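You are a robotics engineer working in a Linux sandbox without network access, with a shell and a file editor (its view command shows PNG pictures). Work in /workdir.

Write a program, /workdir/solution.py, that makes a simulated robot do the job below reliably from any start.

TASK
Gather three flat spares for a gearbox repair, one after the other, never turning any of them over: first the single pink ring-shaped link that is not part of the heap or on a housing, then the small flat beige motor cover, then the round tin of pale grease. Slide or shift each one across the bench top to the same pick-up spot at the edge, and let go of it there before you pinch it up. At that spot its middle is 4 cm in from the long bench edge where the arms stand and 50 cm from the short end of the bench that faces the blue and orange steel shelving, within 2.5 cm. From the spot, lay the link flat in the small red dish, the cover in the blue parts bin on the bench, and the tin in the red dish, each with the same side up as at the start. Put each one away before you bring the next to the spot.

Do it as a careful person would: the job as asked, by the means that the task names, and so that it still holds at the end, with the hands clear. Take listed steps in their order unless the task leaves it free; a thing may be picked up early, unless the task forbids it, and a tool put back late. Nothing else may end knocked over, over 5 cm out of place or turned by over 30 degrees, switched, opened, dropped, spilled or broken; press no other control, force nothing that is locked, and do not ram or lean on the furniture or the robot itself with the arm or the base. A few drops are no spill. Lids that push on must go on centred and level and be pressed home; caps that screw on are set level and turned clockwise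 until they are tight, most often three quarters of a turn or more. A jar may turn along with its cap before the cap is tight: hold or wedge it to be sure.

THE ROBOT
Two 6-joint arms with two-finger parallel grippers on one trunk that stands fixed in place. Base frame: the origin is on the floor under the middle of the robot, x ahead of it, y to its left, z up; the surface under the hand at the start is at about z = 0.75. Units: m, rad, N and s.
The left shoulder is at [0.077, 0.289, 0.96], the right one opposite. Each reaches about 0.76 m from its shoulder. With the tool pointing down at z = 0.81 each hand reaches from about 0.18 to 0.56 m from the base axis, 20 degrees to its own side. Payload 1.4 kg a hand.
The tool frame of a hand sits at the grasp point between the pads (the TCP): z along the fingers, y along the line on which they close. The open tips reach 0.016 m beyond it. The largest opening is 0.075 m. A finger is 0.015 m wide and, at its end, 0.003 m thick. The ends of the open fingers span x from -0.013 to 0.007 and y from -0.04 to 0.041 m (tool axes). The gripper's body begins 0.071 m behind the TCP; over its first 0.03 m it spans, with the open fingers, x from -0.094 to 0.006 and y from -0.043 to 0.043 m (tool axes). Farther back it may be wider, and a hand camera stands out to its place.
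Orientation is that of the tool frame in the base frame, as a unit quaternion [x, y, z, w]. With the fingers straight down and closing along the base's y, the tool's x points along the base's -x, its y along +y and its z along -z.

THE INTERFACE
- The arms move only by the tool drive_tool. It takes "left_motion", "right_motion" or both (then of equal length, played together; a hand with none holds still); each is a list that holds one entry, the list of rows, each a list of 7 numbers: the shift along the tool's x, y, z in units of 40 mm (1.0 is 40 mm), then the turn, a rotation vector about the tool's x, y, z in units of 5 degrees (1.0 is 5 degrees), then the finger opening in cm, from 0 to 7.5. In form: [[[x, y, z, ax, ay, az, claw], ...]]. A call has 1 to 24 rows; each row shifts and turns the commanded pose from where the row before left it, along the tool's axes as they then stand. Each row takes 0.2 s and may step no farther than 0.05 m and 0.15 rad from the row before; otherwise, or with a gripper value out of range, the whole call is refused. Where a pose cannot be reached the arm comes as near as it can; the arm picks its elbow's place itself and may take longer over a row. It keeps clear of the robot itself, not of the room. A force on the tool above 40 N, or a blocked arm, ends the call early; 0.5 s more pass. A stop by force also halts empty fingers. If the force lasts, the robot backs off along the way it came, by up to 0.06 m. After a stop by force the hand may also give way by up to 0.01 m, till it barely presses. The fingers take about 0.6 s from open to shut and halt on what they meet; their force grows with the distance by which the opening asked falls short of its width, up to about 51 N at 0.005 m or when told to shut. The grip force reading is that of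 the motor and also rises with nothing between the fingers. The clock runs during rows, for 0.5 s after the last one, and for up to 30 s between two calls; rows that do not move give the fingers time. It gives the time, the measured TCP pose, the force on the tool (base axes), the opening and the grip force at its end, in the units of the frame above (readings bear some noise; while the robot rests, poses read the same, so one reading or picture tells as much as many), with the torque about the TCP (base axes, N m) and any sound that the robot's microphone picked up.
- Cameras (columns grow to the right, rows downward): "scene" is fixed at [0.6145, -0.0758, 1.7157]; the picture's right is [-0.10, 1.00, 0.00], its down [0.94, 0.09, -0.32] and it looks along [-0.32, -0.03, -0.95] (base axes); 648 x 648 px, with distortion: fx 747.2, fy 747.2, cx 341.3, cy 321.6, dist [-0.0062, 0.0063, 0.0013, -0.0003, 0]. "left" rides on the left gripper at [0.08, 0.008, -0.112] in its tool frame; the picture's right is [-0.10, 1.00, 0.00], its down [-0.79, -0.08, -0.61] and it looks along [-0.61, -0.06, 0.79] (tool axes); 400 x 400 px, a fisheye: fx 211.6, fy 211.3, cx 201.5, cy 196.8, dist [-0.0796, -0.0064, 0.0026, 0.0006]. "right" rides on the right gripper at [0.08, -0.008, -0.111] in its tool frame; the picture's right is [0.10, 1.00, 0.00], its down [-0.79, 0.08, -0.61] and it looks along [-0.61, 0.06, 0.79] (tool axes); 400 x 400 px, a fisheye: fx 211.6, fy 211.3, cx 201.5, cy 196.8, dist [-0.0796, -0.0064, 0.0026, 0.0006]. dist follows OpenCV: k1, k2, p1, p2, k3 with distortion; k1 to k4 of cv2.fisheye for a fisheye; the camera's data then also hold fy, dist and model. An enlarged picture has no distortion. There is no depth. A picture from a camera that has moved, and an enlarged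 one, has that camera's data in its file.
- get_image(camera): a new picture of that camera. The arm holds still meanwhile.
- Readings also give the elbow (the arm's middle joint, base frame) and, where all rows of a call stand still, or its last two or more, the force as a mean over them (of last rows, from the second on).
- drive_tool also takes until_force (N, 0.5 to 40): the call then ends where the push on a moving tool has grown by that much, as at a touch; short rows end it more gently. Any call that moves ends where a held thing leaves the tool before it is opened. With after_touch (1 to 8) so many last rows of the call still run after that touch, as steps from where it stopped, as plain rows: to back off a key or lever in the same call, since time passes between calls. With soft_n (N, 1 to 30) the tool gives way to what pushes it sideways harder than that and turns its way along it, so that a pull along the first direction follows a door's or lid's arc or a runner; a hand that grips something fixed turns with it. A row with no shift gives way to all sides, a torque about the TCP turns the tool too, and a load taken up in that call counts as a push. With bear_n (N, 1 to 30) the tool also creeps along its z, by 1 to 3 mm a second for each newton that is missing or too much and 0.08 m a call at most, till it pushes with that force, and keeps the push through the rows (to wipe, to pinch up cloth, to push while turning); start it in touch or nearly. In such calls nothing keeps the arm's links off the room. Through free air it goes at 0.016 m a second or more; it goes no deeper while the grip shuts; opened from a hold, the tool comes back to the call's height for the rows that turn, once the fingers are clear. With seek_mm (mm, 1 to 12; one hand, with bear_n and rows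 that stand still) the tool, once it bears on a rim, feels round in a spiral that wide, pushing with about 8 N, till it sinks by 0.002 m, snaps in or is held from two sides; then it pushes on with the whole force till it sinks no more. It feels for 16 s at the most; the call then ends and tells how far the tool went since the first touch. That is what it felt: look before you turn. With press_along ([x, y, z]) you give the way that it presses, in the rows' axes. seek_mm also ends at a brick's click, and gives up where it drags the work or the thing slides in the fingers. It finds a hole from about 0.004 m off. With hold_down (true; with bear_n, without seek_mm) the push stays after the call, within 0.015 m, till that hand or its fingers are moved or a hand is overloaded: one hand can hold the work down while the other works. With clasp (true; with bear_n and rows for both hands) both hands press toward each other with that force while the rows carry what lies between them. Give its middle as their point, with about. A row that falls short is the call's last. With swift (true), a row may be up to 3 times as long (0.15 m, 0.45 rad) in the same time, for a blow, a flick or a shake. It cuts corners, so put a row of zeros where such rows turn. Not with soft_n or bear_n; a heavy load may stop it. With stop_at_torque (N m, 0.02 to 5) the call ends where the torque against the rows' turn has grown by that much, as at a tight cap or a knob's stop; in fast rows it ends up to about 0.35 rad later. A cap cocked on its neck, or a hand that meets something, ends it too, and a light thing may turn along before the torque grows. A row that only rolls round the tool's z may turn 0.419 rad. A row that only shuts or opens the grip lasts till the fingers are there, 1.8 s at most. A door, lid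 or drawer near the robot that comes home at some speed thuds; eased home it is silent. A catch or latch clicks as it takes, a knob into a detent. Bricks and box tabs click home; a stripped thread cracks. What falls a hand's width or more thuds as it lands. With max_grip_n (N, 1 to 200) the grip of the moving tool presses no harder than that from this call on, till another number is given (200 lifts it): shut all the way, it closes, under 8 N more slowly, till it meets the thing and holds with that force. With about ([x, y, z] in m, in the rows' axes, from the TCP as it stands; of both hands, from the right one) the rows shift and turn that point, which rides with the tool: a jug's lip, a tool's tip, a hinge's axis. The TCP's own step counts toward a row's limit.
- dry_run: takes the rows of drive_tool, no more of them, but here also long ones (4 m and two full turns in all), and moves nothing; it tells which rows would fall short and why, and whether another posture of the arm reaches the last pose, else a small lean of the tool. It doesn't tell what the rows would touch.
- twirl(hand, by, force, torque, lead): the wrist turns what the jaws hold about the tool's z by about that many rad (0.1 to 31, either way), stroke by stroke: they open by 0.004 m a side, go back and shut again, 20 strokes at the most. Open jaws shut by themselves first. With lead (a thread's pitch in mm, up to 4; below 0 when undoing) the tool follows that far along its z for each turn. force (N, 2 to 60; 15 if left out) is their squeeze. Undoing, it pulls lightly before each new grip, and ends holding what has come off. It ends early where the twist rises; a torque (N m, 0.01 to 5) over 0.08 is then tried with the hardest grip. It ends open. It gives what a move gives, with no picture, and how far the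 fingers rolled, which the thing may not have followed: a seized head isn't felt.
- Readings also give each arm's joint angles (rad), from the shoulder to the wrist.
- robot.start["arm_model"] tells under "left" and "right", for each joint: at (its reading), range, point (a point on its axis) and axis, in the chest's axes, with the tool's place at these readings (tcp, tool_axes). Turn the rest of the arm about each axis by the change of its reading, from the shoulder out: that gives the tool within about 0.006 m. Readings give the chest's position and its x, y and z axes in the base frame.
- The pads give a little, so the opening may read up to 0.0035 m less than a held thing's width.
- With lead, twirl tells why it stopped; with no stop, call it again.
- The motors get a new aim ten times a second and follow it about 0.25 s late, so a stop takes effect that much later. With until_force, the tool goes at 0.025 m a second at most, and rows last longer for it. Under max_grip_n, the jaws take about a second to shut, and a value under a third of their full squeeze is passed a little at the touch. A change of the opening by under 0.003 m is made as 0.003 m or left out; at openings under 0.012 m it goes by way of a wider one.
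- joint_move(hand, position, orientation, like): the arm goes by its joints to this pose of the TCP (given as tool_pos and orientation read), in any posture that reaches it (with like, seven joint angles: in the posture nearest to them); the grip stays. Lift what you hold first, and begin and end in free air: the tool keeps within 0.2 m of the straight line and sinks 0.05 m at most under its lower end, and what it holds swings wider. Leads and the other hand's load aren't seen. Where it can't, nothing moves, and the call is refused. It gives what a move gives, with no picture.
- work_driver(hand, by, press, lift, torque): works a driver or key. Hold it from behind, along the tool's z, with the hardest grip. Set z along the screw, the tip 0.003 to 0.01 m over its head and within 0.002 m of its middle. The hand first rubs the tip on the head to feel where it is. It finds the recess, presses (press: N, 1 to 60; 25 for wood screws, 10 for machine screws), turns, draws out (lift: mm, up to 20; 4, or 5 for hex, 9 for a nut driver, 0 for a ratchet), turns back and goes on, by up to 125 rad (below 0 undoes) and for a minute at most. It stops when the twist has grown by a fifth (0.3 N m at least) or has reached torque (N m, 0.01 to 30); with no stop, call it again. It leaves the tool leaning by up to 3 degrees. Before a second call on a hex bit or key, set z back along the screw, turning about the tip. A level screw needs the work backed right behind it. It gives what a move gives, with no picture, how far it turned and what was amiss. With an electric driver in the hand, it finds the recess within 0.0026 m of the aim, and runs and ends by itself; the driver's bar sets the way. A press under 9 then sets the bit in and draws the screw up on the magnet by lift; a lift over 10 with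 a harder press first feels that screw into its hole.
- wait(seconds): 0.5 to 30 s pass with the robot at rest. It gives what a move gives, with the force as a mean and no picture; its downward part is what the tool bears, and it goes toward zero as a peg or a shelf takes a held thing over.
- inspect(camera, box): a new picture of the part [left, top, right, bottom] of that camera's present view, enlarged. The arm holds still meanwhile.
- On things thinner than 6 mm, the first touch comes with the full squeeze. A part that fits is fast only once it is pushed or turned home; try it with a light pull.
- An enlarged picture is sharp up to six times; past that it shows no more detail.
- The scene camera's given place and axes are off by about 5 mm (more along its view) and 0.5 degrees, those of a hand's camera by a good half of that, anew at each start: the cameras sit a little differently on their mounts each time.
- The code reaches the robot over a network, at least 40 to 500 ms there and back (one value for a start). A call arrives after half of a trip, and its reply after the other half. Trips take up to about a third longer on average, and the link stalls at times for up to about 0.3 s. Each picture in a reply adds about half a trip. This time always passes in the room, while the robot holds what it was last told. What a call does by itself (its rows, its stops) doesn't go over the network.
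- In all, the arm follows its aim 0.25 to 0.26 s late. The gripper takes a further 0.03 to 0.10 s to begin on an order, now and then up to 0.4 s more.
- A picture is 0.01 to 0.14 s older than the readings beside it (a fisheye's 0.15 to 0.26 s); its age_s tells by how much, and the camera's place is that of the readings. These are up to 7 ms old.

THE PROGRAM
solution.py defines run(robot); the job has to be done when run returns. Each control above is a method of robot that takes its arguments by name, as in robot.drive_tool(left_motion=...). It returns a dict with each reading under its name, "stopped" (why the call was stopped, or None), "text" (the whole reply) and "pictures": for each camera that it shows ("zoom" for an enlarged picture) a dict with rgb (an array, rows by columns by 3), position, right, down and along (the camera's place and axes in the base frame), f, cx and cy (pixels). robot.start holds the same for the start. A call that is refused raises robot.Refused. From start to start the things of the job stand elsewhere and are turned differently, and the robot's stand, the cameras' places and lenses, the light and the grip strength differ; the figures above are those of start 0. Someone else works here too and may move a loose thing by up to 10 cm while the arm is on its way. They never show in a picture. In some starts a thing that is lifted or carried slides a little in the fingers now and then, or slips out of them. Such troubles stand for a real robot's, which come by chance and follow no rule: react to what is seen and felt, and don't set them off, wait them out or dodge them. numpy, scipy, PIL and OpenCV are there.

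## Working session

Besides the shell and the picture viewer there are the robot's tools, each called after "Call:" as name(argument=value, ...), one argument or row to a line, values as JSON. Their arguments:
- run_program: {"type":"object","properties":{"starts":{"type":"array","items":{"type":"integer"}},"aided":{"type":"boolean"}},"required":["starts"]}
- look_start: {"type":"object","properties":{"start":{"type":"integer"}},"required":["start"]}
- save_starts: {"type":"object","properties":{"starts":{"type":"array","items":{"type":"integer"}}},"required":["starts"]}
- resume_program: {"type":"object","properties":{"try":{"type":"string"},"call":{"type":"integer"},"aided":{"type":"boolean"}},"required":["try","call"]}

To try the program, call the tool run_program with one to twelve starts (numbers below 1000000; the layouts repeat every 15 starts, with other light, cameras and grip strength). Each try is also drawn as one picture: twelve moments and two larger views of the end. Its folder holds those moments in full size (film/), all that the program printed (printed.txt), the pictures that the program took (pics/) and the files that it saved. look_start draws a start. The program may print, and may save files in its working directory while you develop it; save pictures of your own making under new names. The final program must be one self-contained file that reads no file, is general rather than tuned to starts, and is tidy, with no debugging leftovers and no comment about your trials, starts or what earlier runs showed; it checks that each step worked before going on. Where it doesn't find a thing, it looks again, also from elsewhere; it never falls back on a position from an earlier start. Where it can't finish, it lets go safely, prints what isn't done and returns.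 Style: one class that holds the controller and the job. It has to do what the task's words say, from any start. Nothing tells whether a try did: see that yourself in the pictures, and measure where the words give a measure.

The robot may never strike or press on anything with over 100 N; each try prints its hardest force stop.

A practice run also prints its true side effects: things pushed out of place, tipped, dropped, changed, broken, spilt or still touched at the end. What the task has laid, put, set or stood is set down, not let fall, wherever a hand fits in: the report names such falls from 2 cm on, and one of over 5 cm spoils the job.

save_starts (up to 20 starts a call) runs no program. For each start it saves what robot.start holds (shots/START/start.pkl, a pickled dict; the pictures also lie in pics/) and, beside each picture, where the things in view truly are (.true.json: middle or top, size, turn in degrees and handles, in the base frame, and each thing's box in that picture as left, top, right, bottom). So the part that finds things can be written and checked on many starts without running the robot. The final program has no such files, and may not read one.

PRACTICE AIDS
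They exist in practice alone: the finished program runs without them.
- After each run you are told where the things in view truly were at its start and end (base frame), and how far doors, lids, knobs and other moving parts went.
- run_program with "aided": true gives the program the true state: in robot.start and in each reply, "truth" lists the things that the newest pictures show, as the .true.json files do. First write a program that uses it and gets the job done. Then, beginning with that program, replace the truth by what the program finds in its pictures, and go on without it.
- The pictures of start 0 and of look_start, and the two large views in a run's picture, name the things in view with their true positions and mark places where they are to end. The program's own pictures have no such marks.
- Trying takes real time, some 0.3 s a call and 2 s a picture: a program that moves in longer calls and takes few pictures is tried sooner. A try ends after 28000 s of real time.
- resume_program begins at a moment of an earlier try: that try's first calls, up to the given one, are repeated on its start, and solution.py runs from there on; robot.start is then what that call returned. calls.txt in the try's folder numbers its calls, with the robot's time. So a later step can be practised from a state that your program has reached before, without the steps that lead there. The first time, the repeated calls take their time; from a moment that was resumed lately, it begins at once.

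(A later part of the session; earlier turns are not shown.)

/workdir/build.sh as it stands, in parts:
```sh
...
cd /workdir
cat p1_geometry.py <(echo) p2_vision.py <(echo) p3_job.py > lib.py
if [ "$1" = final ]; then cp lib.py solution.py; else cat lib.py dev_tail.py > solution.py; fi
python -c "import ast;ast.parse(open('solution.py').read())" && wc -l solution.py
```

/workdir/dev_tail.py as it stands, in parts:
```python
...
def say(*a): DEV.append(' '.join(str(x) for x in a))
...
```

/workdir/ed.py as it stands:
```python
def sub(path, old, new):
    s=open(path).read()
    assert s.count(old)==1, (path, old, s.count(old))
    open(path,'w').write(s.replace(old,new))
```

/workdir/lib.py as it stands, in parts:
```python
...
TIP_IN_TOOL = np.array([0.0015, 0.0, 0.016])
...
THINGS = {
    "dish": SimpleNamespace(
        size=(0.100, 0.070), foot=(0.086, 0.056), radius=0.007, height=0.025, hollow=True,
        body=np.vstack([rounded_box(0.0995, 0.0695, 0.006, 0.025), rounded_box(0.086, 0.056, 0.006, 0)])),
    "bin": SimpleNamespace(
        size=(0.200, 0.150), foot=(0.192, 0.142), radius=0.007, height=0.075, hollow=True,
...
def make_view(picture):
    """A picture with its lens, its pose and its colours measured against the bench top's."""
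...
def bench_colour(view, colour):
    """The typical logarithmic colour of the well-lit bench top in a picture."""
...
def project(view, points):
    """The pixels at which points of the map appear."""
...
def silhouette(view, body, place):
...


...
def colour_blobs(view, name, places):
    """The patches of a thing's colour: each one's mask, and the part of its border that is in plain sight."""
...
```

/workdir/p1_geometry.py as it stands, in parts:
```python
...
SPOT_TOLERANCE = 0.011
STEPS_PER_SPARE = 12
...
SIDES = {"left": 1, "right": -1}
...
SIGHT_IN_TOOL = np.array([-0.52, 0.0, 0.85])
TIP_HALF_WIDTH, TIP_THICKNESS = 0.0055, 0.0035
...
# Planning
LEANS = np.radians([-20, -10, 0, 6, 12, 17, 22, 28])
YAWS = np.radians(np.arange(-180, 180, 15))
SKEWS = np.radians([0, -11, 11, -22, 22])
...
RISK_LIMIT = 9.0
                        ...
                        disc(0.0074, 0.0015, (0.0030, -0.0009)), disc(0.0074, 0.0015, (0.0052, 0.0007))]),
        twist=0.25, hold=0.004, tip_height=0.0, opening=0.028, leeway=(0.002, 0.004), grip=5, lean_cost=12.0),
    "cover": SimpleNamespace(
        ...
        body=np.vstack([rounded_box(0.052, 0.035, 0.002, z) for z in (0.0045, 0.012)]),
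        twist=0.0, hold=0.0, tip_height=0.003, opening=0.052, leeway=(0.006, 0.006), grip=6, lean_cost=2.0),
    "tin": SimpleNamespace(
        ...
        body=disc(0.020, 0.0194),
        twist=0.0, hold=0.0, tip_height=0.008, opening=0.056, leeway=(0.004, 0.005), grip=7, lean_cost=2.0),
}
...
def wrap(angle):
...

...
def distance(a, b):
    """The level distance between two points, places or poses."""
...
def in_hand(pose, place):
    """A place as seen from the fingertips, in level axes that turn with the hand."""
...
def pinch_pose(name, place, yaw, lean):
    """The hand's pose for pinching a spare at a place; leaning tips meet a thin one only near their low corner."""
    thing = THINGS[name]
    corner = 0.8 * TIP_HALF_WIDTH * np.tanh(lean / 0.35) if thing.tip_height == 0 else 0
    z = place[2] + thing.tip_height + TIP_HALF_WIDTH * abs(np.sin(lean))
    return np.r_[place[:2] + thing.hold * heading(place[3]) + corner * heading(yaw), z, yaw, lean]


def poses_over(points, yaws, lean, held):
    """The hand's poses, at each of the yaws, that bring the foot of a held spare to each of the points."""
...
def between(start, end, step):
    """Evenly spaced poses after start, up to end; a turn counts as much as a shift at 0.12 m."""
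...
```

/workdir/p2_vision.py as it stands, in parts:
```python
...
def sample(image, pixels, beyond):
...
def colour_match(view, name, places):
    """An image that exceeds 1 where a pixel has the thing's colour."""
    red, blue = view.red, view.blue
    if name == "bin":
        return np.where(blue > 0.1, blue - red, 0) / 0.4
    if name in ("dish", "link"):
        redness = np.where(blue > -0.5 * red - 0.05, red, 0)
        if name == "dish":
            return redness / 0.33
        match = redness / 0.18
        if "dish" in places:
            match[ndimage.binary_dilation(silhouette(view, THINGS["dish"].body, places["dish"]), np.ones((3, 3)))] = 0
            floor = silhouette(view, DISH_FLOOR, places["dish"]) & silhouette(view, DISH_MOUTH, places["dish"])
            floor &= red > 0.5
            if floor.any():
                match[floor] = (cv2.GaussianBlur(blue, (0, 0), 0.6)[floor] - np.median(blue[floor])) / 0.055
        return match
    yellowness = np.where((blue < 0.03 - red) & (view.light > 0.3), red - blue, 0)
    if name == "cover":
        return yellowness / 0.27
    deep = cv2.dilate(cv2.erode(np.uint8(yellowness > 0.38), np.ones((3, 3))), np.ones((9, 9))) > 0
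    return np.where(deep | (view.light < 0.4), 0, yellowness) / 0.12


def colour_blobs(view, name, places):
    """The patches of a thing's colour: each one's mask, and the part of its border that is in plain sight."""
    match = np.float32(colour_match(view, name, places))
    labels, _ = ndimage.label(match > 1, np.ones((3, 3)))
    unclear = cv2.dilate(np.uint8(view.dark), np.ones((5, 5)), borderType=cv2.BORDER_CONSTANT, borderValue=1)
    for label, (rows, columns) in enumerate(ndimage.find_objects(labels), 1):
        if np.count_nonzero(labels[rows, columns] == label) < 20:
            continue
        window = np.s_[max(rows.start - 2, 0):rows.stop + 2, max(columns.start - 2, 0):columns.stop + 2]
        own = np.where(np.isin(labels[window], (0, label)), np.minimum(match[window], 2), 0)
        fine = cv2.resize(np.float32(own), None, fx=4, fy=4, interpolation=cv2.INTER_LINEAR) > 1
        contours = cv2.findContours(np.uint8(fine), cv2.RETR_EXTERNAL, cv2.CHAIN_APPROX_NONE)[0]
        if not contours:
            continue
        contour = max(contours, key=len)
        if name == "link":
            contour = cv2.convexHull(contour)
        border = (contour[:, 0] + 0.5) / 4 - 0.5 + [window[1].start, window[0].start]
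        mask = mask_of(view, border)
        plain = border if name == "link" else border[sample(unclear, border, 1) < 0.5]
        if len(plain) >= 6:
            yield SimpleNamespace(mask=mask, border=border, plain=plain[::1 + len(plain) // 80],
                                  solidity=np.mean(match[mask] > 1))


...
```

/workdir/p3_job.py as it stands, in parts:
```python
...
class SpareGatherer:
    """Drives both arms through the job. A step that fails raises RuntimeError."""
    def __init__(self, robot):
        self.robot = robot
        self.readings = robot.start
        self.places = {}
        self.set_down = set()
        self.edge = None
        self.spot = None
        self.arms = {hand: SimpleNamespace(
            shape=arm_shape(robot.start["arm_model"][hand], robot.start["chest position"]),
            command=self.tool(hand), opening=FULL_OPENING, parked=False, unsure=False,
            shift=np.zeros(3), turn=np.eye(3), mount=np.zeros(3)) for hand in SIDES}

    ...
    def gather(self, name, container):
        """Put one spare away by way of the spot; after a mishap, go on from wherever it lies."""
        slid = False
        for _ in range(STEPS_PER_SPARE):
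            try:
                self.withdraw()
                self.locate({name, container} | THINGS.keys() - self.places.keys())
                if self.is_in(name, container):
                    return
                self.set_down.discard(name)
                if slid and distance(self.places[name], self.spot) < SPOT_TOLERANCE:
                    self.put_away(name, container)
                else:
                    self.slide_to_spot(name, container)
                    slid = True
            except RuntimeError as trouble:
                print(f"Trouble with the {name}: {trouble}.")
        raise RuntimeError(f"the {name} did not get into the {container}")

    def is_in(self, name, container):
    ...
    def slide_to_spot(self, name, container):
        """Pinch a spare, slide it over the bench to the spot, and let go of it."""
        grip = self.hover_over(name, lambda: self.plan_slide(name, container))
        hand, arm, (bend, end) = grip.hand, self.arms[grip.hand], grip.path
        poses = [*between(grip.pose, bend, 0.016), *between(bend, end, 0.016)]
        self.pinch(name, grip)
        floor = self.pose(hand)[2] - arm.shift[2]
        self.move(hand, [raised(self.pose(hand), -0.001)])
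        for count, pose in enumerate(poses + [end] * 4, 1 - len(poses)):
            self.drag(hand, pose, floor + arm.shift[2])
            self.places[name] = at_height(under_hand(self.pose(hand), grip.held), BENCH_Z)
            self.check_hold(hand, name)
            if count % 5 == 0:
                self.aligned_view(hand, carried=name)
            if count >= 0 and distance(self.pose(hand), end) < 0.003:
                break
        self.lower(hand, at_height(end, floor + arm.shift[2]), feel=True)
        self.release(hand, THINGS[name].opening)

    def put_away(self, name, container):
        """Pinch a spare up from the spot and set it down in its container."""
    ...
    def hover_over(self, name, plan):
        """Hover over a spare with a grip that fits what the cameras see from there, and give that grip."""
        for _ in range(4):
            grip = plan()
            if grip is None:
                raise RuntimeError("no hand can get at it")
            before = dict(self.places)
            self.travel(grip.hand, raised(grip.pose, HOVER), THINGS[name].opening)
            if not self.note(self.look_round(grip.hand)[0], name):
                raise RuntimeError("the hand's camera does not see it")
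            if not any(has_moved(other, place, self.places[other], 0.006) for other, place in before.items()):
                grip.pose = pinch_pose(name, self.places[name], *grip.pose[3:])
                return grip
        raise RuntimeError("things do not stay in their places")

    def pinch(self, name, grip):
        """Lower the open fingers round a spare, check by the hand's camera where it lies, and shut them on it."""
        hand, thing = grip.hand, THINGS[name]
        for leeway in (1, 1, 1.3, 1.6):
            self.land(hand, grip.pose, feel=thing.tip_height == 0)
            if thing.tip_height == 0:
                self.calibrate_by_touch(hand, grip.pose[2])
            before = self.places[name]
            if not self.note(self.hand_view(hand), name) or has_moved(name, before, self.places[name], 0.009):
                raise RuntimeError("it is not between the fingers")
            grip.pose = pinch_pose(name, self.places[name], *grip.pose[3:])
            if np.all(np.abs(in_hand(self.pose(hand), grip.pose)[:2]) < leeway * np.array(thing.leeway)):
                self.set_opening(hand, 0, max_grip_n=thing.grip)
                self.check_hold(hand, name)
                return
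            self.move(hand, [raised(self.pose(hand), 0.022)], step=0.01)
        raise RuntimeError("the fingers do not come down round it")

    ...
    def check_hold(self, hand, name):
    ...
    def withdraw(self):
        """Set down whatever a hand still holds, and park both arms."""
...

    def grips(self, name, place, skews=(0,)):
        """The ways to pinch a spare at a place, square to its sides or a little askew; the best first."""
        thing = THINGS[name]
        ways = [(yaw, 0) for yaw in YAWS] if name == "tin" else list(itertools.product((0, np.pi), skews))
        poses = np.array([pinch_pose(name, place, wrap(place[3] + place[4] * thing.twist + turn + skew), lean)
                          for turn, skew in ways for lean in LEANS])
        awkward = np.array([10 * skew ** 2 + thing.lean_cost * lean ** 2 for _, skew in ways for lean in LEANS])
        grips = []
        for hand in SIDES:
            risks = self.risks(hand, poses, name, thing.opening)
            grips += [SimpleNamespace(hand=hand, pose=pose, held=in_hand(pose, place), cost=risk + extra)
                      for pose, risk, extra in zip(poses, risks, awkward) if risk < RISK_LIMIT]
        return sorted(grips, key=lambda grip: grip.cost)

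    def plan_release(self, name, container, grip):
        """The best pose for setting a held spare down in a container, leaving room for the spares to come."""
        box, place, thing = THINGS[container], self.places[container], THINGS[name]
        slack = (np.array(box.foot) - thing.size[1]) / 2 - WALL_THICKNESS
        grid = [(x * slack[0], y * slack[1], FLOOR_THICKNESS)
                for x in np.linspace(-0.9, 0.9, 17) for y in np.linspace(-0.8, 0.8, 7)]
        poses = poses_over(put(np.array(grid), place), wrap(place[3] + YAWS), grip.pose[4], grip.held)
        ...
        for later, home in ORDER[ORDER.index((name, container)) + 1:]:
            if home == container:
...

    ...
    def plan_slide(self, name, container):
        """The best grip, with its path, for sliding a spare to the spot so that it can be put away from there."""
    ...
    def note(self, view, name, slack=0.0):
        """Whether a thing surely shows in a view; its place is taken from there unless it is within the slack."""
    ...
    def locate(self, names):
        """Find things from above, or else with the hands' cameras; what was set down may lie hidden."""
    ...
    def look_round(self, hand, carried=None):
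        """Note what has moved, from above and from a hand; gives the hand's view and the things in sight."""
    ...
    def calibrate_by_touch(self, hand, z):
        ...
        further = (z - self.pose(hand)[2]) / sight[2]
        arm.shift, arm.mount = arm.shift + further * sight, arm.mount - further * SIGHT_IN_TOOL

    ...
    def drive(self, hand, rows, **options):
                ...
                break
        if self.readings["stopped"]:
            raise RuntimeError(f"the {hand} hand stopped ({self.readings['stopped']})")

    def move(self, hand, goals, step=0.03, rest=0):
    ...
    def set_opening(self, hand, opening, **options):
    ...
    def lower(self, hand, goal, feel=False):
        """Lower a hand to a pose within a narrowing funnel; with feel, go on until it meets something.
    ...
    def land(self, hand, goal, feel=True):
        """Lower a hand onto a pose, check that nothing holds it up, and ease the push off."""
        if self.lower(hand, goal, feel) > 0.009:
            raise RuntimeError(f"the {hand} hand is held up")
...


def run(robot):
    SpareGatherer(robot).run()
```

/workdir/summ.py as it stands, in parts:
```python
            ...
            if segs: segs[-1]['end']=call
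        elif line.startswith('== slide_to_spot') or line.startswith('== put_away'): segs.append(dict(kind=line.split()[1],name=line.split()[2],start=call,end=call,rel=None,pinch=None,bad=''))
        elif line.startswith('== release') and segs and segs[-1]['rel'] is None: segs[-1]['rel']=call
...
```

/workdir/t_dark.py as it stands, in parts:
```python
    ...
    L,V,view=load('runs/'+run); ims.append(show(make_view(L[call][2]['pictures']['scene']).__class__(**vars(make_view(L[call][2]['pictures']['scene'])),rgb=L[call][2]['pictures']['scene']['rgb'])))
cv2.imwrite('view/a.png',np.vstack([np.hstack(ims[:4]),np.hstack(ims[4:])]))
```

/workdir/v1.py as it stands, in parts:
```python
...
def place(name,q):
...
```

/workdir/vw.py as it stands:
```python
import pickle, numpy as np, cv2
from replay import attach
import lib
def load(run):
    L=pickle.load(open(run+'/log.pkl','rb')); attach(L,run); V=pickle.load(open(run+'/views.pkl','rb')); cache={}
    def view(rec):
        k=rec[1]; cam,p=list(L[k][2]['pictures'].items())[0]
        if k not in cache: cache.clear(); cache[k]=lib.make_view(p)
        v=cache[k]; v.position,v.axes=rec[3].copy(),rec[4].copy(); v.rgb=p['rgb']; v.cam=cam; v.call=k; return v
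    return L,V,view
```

```bash
cd /workdir && cat > t_held.py <<'EOF'
import sys,re
from lib import *
from vw import load
for run in sys.argv[1:]:
    L,V,view=load(run); dev=open(run+'/dev.txt').read().split('\n'); ph=None; out=[]
    for l in dev:
        if l.startswith('== '):
            if l.startswith('== pinch'): ph='pinch'; name=l.split()[2]
            elif l.startswith('== carry'): ph='carry'
            else: ph=None
        m=re.match(r'    (\d+) get_image (left|right)',l)
        if m and ph and name!='link':
            k=int(m[1]); h=m[2]; p=L[k][2]['pictures'][h]; v=make_view(p); r=[x for x in L[:k] if h+'_tool_pos' in x[2]][-1][2]
            if r[h+'_finger_gap']>.046 : tag='open'
            else: tag=ph
            ax=Rotation.from_quat(r[h+'_orientation']).as_matrix(); tip=np.array(r[h+'_tool_pos'])+ax@TIP_IN_TOOL
            c=project(v,tip+[0,0,.01])[0]; bl=[b for b in colour_blobs(v,name,{}) if np.linalg.norm(b.border.mean(0)-c)<40 and b.mask.sum()>500]
            if bl:
                b=bl[0]; ys,xs=np.nonzero(b.mask); out.append(f'{name[0]}{h[0]}:{tag[0]}({xs.mean():.0f},{ys.mean():.0f},{np.sqrt(len(xs)):.1f})')
            else: out.append(f'{name[0]}:{tag[0]}(-)')
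    print(run[5:],*out)
EOF
python t_held.py runs/015_start{8,9,11,12,13,14,2}; grep -A8 "== carry tin" runs/015_start12/dev.txt | cut -c1-220 | head -12
```

```text
015_start8 cr:o(205,181,62.8) cr:p(207,177,57.4) cr:p(207,176,57.1) cr:o(205,178,63.5) cr:p(207,175,59.5) cr:p(206,176,60.9) cr:o(204,174,62.0) cr:c(204,174,59.0) tl:o(205,177,49.4) tl:p(203,177,48.9) tl:p(203,177,49.8) tl:p(203,177,50.2) tl:p(203,177,49.9) tr:o(202,187,35.0) t:c(-)
015_start9 cl:o(204,180,57.1) cl:p(198,176,51.8) cl:p(199,177,52.2) cl:p(200,177,53.2) cr:o(198,172,53.5) cr:c(200,173,52.5) tl:o(205,185,47.1) tl:p(202,186,47.2) tl:p(202,186,46.9) tl:p(202,186,47.5) tl:p(202,186,47.6) tl:o(204,186,42.3) tl:c(203,188,39.1)
015_start11 cr:o(201,175,60.1) cr:p(201,174,59.0) cr:p(201,174,59.1) cr:o(205,171,58.1) cr:c(203,172,55.1) tl:o(204,189,46.7) tl:p(204,188,44.1) tl:p(203,188,43.3) tl:p(203,187,42.4) tl:p(203,187,41.4) tl:o(206,192,36.2) tl:c(204,196,35.9)
015_start12 cr:o(201,172,62.4) cr:p(200,176,61.3) cr:p(202,175,60.6) cr:o(199,175,62.2) cr:c(201,173,60.1) tl:o(201,180,52.6) tl:p(200,180,53.4) tl:p(200,181,53.6) tl:p(200,181,53.8) tr:o(200,176,50.4) tr:o(200,176,50.6) tr:p(200,178,50.5) tr:o(199,180,38.6) tr:c(199,183,40.4)
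015_start13 cl:o(203,173,58.5) cl:p(203,172,57.0) cl:p(204,171,56.9) cr:o(201,179,56.8) cr:c(202,180,52.5) tl:o(205,178,47.3) tl:p(203,179,46.9) tl:p(203,179,47.3) tl:p(203,179,47.8) tl:o(204,177,38.2) tl:c(203,178,38.3)
015_start14 cr:o(205,177,63.5) cr:p(204,171,57.0) cr:p(204,176,61.9) cr:o(201,176,53.9) cr:c(203,178,53.1) tl:o(200,181,51.0) tl:p(200,181,50.5) tl:p(200,181,50.4) tl:p(201,181,50.0) tl:o(199,180,44.7) t:c(-)
015_start2 cl:o(201,176,58.7) cl:p(198,172,53.8) cr:o(205,170,53.0) cr:c(204,172,52.0) tl:o(203,184,46.7) tl:p(201,186,43.7) t:p(-) t:p(-) tl:o(205,186,34.7) tl:c(202,189,33.8)
== carry tin
    216 t302 r n23 [310.9 -31.5 779.6 91 -9] lag [-131.4 -51.8 -22.3] g13.1/0 F [ 3  5 -1] stopped in row 8 (right hand): the held thing left the tool; the commanded pose is now the measured one  |tin [283.0 -42.0 760.0]
  !! carry the right hand stopped (stopped in row 8 (right hand): the held thing left the tool; the commanded pose is now the measured one)
  !! put_away the right hand stopped (stopped in row 8 (right hand): the held thing left the tool; the commanded pose is now the measured one)
== withdraw
    217 t304 r n2 [311.7 -30.9 778.8 91 -9] lag [0.7 0.5 2.2] g0.0/29 F [-2  0  0]  
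    218 t305 r n2 [312.0 -29.8 777.8 91 -9] lag [1.1 1.7 4.2] g0.0/30 F [0 1 2]  
    219 t306 r n2 [312.3 -29.3 775.7 91 -9] lag [1.4 2.1 5.1] g0.0/29 F [-2 -3  2]  
    220 t307 r n2 [312.0 -29.4 772.4 91 -9] lag [1.1 2.0 4.8] g0.0/29 F [ 0 -1  1]  
--
== carry tin
    273 t383 r n23 [442.4 25.1 805.8 21 17] lag [-2.6 1.4 3.2] g41.0/10 F [-4 -4  0]   |tin [441.0 35.0 807.0] y10 t1
```

```bash
cd /workdir && cat > t_tin2.py <<'EOF'
import sys,re
from lib import *
from vw import load
ims=[]
for run in sys.argv[2:]:
    name=sys.argv[1]
    L,V,view=load(run); dev=open(run+'/dev.txt').read().split('\n'); ph=None; ks=[]
    for l in dev:
        if l.startswith('== put_away') or l.startswith('== slide_to'): ph=l.split()[2]; kind=l.split()[1]
        m=re.match(r'    (\d+) get_image (left|right)',l)
        if m and ph==name: ks.append((int(m[1]),m[2]))
    row=[]
    for k,h in ks[-6:]:
        p=L[k][2]['pictures'][h]; v=make_view(p); im=cv2.resize(p['rgb'][110:230,140:260,::-1],None,fx=2.4,fy=2.4,interpolation=cv2.INTER_CUBIC)
        for b in colour_blobs(v,name,{}): cv2.polylines(im,[np.int32((b.border-[140,110]+.5)*2.4)],True,(0,255,0))
        cv2.putText(im,f'{run[-2:]}:{k}',(3,16),0,.55,(255,255,0),1); row.append(im)
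    ims.append(np.hstack(row))
cv2.imwrite('view/a.png',np.vstack(ims))
EOF
python t_tin2.py tin runs/015_start{8,11,14,2}
```

```text
(no output)
```

View /workdir/view/a.png

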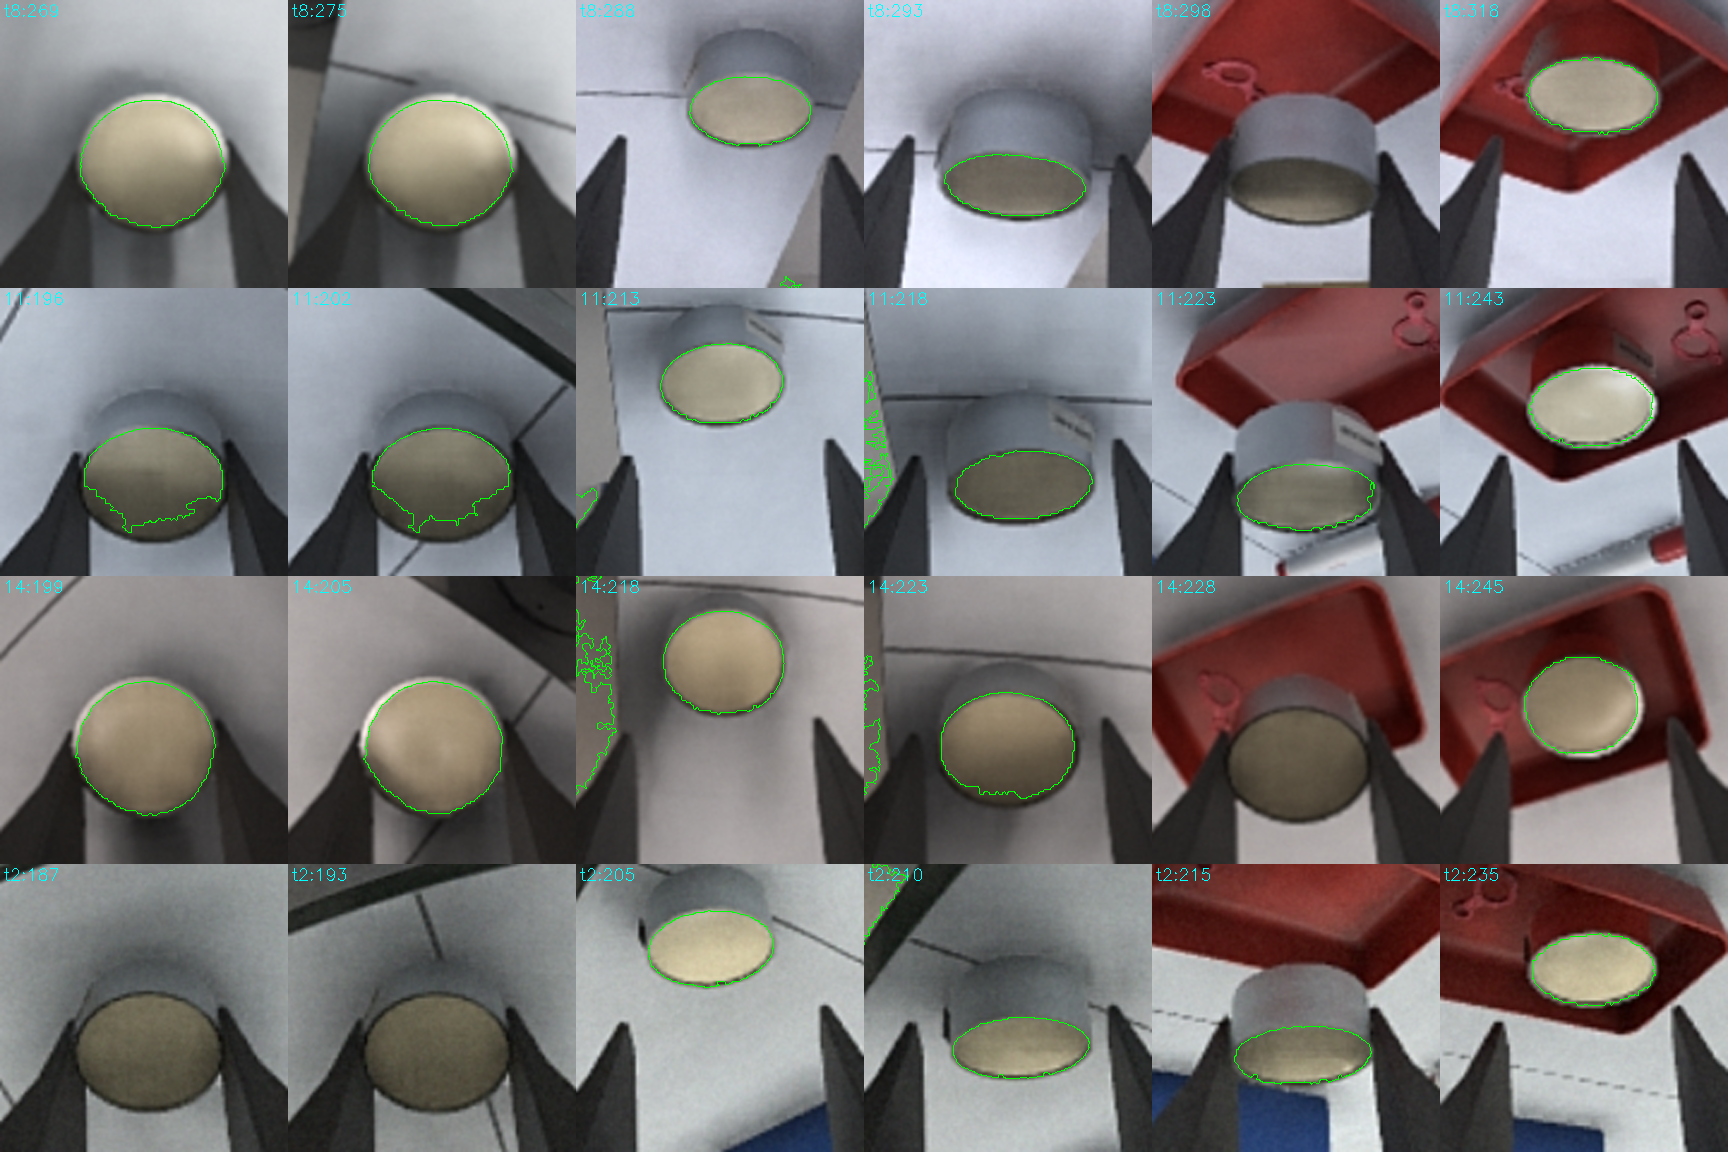

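```bash
cd /workdir && cat > t_col.py <<'EOF'
import sys
from lib import *
from vw import load
S={}
for run in sys.argv[1:]:
    L,V,view=load(run); done=set()
    full=[r for r in V if r[0]=='fit'][0]; off=np.median([full[5][n][:2]-full[6][n][:2] for n in full[5] if n in full[6]],axis=0)
    for r in V[4:]:
        if r[1] in done: continue
        done.add(r[1]); v=view(r); cam='zoom' if v.cam=='zoom' else 'hand'
        for n,rest in(('tin',.76),('cover',.756)):
            T=r[6].get(n)
            if T is None: continue
            tp=np.r_[T[:2]+off,.75+T[2]-rest,np.radians(T[3]),1]
            body=THINGS[n].body*[.5,.5,1]; body=body[body[:,2]>.01]
            m=silhouette(v,body,tp)
            y=(v.red-v.blue)
            if m.sum()>100 and np.mean((y[m]>.15)&(v.blue[m]<.1-v.red[m]))>.9:
                S.setdefault((n,cam,'in' if .003<T[2]-rest<.006 else ''),[]).append([np.median(y[m]),np.median(v.light[m]),np.median((v.red+v.blue)[m]),np.percentile(v.light[m],3),int(run.split('start')[1]),r[1]])
        if cam=='hand':
            m=np.zeros(v.light.shape,bool); m[205:250,125:150]=1; m[205:250,255:275]=1; m&=v.light<.33
            if m.sum()>50: S.setdefault(('finger',cam,''),[]).append([np.median((v.red-v.blue)[m]),np.median(v.light[m]),np.median((v.red+v.blue)[m]),np.percentile((v.red-v.blue)[m],95),0,0])
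for k,a in sorted(S.items()):
    a=np.array(a); print(k,len(a),*[f'{n} {np.percentile(a[:,i],[0,5,50,95,100]).round(2)}' for i,n in enumerate(('yel','light','r+b','x'))],a[a[:,0].argmax(),4:],a[a[:,0].argmin(),4:])
EOF
python t_col.py runs/015_start{8,9,11,12,13,14,2}
```

```text
('cover', 'hand', '') 100 yel [0.33 0.47 0.65 0.73 0.74] light [0.34 0.41 0.79 1.08 1.27] r+b [-0.29 -0.28 -0.25 -0.15 -0.1 ] x [0.02 0.17 0.38 0.68 0.88] [ 14. 125.] [ 13. 127.]
('cover', 'hand', 'in') 6 yel [0.25 0.27 0.4  0.57 0.6 ] light [0.91 0.92 0.97 1.12 1.14] r+b [-0.22 -0.2  -0.1  -0.07 -0.07] x [0.34 0.35 0.54 0.74 0.77] [ 12. 164.] [  9. 208.]
('cover', 'zoom', '') 11 yel [0.51 0.52 0.66 0.67 0.67] light [0.64 0.81 1.   1.05 1.07] r+b [-0.27 -0.27 -0.25 -0.17 -0.16] x [0.12 0.15 0.29 0.72 1.06] [13.  8.] [  9. 141.]
('cover', 'zoom', 'in') 1 yel [0.5 0.5 0.5 0.5 0.5] light [1.05 1.05 1.05 1.05 1.05] r+b [-0.16 -0.16 -0.16 -0.16 -0.16] x [0.05 0.05 0.05 0.05 0.05] [ 14. 179.] [ 14. 179.]
('finger', 'hand', '') 236 yel [-0.07 -0.01  0.04  0.08  0.1 ] light [0.17 0.2  0.24 0.28 0.3 ] r+b [-0.03 -0.02  0.    0.03  0.07] x [-0.02  0.03  0.08  0.14  0.74] [0. 0.] [0. 0.]
('tin', 'hand', '') 87 yel [0.17 0.23 0.26 0.29 0.3 ] light [0.41 0.5  0.87 1.16 1.23] r+b [-0.14 -0.13 -0.11 -0.09 -0.06] x [0.19 0.43 0.75 1.11 1.17] [ 14. 223.] [12. 12.]
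('tin', 'hand', 'in') 7 yel [0.2  0.2  0.25 0.27 0.27] light [0.78 0.79 0.99 1.06 1.07] r+b [-0.13 -0.12 -0.1  -0.07 -0.07] x [0.71 0.74 0.95 0.97 0.98] [ 14. 245.] [  9. 289.]
('tin', 'zoom', '') 15 yel [0.25 0.25 0.26 0.27 0.28] light [1.16 1.17 1.18 1.19 1.2 ] r+b [-0.12 -0.11 -0.1  -0.09 -0.09] x [1.14 1.14 1.16 1.17 1.18] [14.  8.] [ 12. 236.]
('tin', 'zoom', 'in') 4 yel [0.25 0.25 0.26 0.26 0.26] light [1.17 1.17 1.18 1.19 1.19] r+b [-0.11 -0.11 -0.1  -0.1  -0.09] x [1.14 1.14 1.16 1.17 1.17] [  2. 239.] [  8. 322.]
```

```bash
cd /workdir && cat > /tmp/q.py <<'EOF'
from lib import *
from vw import load
for run,ks in (('015_start2',(187,193,210)),('015_start14',(228,223)),('015_start8',(298,)),('015_start11',(196,))):
    L,V,view=load('runs/'+run)
    for k in ks:
        p=list(L[k][2]['pictures'].values())[0]; v=make_view(p); w=np.s_[182:195,190:212]
        c=np.log(np.float32(p['rgb'])+4)
        print(run,k,'white',np.exp(bench_colour(v,c)).round(),'rgb',np.median(p['rgb'][w].reshape(-1,3),0),*[f'{n} {np.percentile(a[w],[5,50,95]).round(2)}' for n,a in (('red',v.red),('blue',v.blue),('yel',v.red-v.blue),('light',v.light))])
EOF
PYTHONPATH=. python /tmp/q.py
```

```text
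Traceback (most recent call last):
  File "/tmp/q.py", line 1, in <module>
    from lib import *
  File "/workdir/lib.py", line 13, in <module>
    import cv2
ModuleNotFoundError: No module named 'cv2'
```

```bash
cd /workdir && cp /tmp/q.py q.py && python q.py
```

```text
015_start2 187 white [195. 201. 201.] rgb [95. 91. 73.] red [0.05 0.08 0.1 ] blue [-0.23 -0.21 -0.18] yel [0.25 0.28 0.31] light [0.46 0.51 0.55]
015_start2 193 white [188. 193. 193.] rgb [91. 86. 69.] red [0.04 0.07 0.1 ] blue [-0.24 -0.21 -0.18] yel [0.25 0.28 0.31] light [0.46 0.51 0.54]
015_start2 210 white [189. 195. 194.] rgb [149. 142. 116.] red [0.07 0.08 0.1 ] blue [-0.21 -0.19 -0.17] yel [0.25 0.27 0.29] light [0.74 0.81 0.94]
015_start14 228 white [185. 180. 180.] rgb [95. 85. 69.] red [0.06 0.08 0.09] blue [-0.22 -0.2  -0.19] yel [0.26 0.28 0.29] light [0.5  0.53 0.56]
015_start14 223 white [183. 178. 178.] rgb [94. 83. 67.] red [0.08 0.09 0.1 ] blue [-0.23 -0.21 -0.19] yel [0.28 0.3  0.31] light [0.48 0.54 0.64]
015_start8 298 white [192. 194. 210.] rgb [81. 77. 69.] red [0.05 0.06 0.08] blue [-0.21 -0.19 -0.16] yel [0.22 0.25 0.28] light [0.39 0.44 0.64]
015_start11 196 white [186. 195. 207.] rgb [104.  99.  86.] red [0.07 0.08 0.09] blue [-0.22 -0.2  -0.19] yel [0.27 0.29 0.3 ] light [0.49 0.58 0.73]
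```

```bash
cd /workdir && python - <<'EOF'
from ed import sub
sub('p2_vision.py','''        plain = border if name == "link" else border[sample(unclear, border, 1) < 0.5]
''','''        plain = border if name in ("link", "tin") else border[sample(unclear, border, 1) < 0.5]
''')
sub('p2_vision.py','''        return yellowness / 0.27
''','''        on_blue = "bin" in places and silhouette(view, THINGS["bin"].body, places["bin"])
        return yellowness / np.where(on_blue, 0.14, 0.32)
''')
sub('p2_vision.py','np.where(deep | (view.light < 0.4), 0, yellowness) / 0.12','np.where(deep, 0, yellowness) / 0.14')
sub('p1_geometry.py','''    corner = 0.8 * TIP_HALF_WIDTH * np.tanh(lean / 0.35) if thing.tip_height == 0 else 0
''','''    corner = 1.75 * TIP_HALF_WIDTH * lean - 0.001 if thing.tip_height == 0 else 0
''')
sub('p1_geometry.py','''LEANS = np.radians([-20, -10, 0, 6, 12, 17, 22, 28])
''','''LEANS = np.radians([-20, -10, 0, 6, 12, 17, 22, 28])
''')
sub('p1_geometry.py','grip=5, lean_cost=12.0)','grip=5, lean_cost=15.0,\n        leans=LEANS[:-1])')
sub('p1_geometry.py','grip=6, lean_cost=2.0)','grip=6, lean_cost=2.0,\n        leans=LEANS)')
sub('p1_geometry.py','grip=7, lean_cost=2.0)','grip=7, lean_cost=2.0,\n        leans=LEANS)')
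s=open('p3_job.py').read()
a=s.index('    def grips(self'); b=s.index('    def plan_release(self')
s=s[:a]+'''    def grips(self, name, place, skews=(0,)):
        """The ways to pinch a spare, square to its sides or a little askew; the best first, failed ones later."""
        thing = THINGS[name]
        turns = itertools.product(YAWS, (0,)) if name == "tin" else itertools.product((0, np.pi), skews)
        turn, skew, lean = np.array([(*way, lean) for way in turns for lean in thing.leans]).T
        yaws = wrap(place[3] + place[4] * thing.twist + turn + skew)
        poses = np.array([pinch_pose(name, place, *way) for way in zip(yaws, lean)])
        grips = []
        for hand in SIDES:
            risks = self.risks(hand, poses, name, thing.opening)
            costs = risks + 10 * skew ** 2 + thing.lean_cost * lean ** 2
            for failed in self.failed_grips:
                if failed.hand == hand:
                    costs += 1.5 * (np.linalg.norm(wrap(poses - failed.pose) * [10, 10, 0, 1, 2], axis=1) < 0.4)
            grips += [SimpleNamespace(hand=hand, pose=pose, held=in_hand(pose, place), cost=cost)
                      for pose, risk, cost in zip(poses, risks, costs) if risk < RISK_LIMIT]
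        return sorted(grips, key=lambda grip: grip.cost)

'''+s[b:]
open('p3_job.py','w').write(s)
sub('p3_job.py','''        self.set_down = set()
''','''        self.set_down = set()
        self.failed_grips = []
''')
sub('p3_job.py','''        slid = False
        for _ in range(STEPS_PER_SPARE):
            try:
                self.withdraw()
                self.locate({name, container} | THINGS.keys() - self.places.keys())
                if self.is_in(name, container):
                    return
                self.set_down.discard(name)
                if slid and distance(self.places[name], self.spot) < SPOT_TOLERANCE:
                    self.put_away(name, container)
                else:
                    self.slide_to_spot(name, container)
                    slid = True
            except RuntimeError as trouble:
                print(f"Trouble with the {name}: {trouble}.")
''','''        slid, self.failed_grips = False, []
        for steps_left in range(STEPS_PER_SPARE, -1, -1):
            try:
                self.withdraw()
                self.locate({name, container} | THINGS.keys() - self.places.keys())
                if self.is_in(name, container):
                    return
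                self.set_down.discard(name)
                if steps_left and slid and distance(self.places[name], self.spot) < SPOT_TOLERANCE:
                    self.put_away(name, container)
                elif steps_left:
                    self.slide_to_spot(name, container)
                    slid = True
            except RuntimeError as trouble:
                print(f"Trouble with the {name}: {trouble}.")
                slid = False
''')
# take hold: hover + pinch, remembering failed grips
sub('p3_job.py','''        grip = self.hover_over(name, lambda: self.plan_slide(name, container))
        hand, arm, (bend, end) = grip.hand, self.arms[grip.hand], grip.path
        poses = [*between(grip.pose, bend, 0.016), *between(bend, end, 0.016)]
        self.pinch(name, grip)
''','''        grip = self.hover_over(name, lambda: self.plan_slide(name, container))
        self.pinch(name, grip)
        hand, arm, (bend, end) = grip.hand, self.arms[grip.hand], grip.path
        end = poses_over(self.spot, end[3:4], end[4], grip.held)[0]
        poses = [*between(grip.pose, bend, 0.016), *between(bend, end, 0.016)]
''')
sub('p3_job.py','''            if not self.note(self.look_round(grip.hand)[0], name):
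                raise''','''            if not self.note(self.look_round(grip.hand)[0], name):
                self.failed_grips.append(grip)
                raise''')
sub('p3_job.py','''        hand, thing = grip.hand, THINGS[name]
        for leeway in''','''        hand, thing = grip.hand, THINGS[name]
        self.failed_grips.append(grip)
        for leeway in''')
sub('p3_job.py','''            if np.all(np.abs(in_hand(self.pose(hand), grip.pose)[:2]) < leeway * np.array(thing.leeway)):
                self.set_opening(hand, 0, max_grip_n=thing.grip)
                self.check_hold(hand, name)
                return
''','''            miss = in_hand(self.pose(hand), grip.pose)[:2]
            if np.all(np.abs(miss) < leeway * np.array(thing.leeway)):
                self.set_opening(hand, 0, max_grip_n=thing.grip)
                self.check_hold(hand, name)
                grip.held[0] += miss[0]
                self.failed_grips.pop()
                return
''')
sub('p3_job.py','''        if self.readings["stopped"]:
            raise RuntimeError(f"the {hand} hand stopped ({self.readings['stopped']})")
''','''        if reason := self.readings["stopped"]:
            self.readings = self.robot.wait(seconds=1)
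            raise RuntimeError(f"the {hand} hand stopped ({reason})")
''')
sub('p3_job.py','arm.mount - further * SIGHT_IN_TOOL','arm.mount - further / 2 * SIGHT_IN_TOOL')
sub('p3_job.py','if self.lower(hand, goal, feel) > 0.009:','if self.lower(hand, goal, feel) > 0.012:')
sub('dev_tail.py','''def run(robot):''','''_cbt=SpareGatherer.calibrate_by_touch
def cbt(j,h,z): say('   touch',h,f'dz {(j.pose(h)[2]-z)*1000:.1f}'); _cbt(j,h,z)
SpareGatherer.calibrate_by_touch=cbt
def run(robot):''')
EOF
./build.sh dev; (python t_note.py runs/015_start{8,9,10,11} > /tmp/a.txt 2>&1 & python t_note.py runs/015_start{12,13,14,2} > /tmp/b.txt 2>&1; wait; cat /tmp/a.txt /tmp/b.txt);  python t_tin2.py tin runs/015_start{8,11,14,2}; cat t_scene.py
```

```text
1318 solution.py
015_start8 298 right link MISS vis 1.12 area 255 
('bin', 'hand') 1 [0.8 0.8 0.8]
('bin', 'zoom') 3 [1.2 2.1 2.3]
('cover', 'hand') 29 [1.1 2.8 3.2]
('cover', 'zoom') 8 [1.  1.9 1.9]
('dish', 'hand') 4 [0.8 0.9 1. ]
('dish', 'zoom') 7 [0.2 0.7 1.1]
('link', 'hand') 37 [2.4 3.1 3.7]
('link', 'zoom') 14 [2.3 3.  3.2]
('tin', 'hand') 21 [1.2 2.2 2.9]
('tin', 'zoom') 6 [1.  1.3 1.3]
015_start14 159 zoom bin MISS vis 0.95 area 119601 0.56/0.93
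015_start14 176 right cover MISS vis 1.05 area 1624 0.65/1.06
015_start2 165 right cover OUTLIER 10mm dyaw 179 side 1.0 vis 1.05 0.79/1.05
('bin', 'hand') 3 [1.9 2.3 2.4]
('bin', 'zoom') 4 [2.1 2.5 2.5]
('cover', 'hand') 28 [ 0.8  3.2 10.5]
('cover', 'zoom') 9 [0.6 1.7 2.1]
('dish', 'hand') 4 [0.8 1.5 1.6]
('dish', 'zoom') 4 [0.9 1.2 1.2]
('link', 'hand') 38 [3.1 3.8 4.7]
('link', 'zoom') 9 [2.5 3.3 3.5]
('tin', 'hand') 33 [1.3 2.4 3. ]
('tin', 'zoom') 12 [1.  1.6 1.6]
from lib import *
import pickle, json, sys, time
NAME={'crank link':'link','motor cover':'cover','grease tin':'tin','reject dish':'dish','pin bin':'bin'}
cam=sys.argv[1]
for i in range(int(sys.argv[2]),int(sys.argv[3])):
    s=pickle.load(open(f'shots/{i}/start.pkl','rb')); T={}
    for c in('scene','left','right'):
        for t in json.load(open(f'shots/{i%15}/pics/000_{c}.true.json'))['things']+json.load(open(f'shots/{i}/pics/000_{c}.true.json'))['things']:
            if 'centre' in t and t['name'] in NAME: T[NAME[t['name']]]=t
            if 'strip' in t['name']: ex,ey=t['top'][0]-.135,t['top'][1]-.85
    t0=time.time(); v=make_view(s['pictures'][cam]); P={}; out=f'{i:2d}'
    for n in THINGS:
        f=find(v,n,P)
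        if f and f[0][0]>.6: P[n]=f[0][1]
        out+=f' {n[0]}:'+'/'.join(f"{o:.2f}({distance(p,T[n]['centre'])*1000:.0f})" if n in T else f'{o:.2f}' for o,p in f[:3])
        if n=='link' and f: out+=f"[{f[0][1][4]:.0f},{np.degrees(wrap(f[0][1][3]-np.radians(T[n]['yaw']))):.0f}]"
    e=find_long_edge(v); c=find_corner(v,e) if e is not None else None
    print(out,'E',None if e is None else np.round((e[:,0]-ex)*1000),'C',None if c is None else np.round((c[1]-ey)*1000),f'{time.time()-t0:.1f}s')
```

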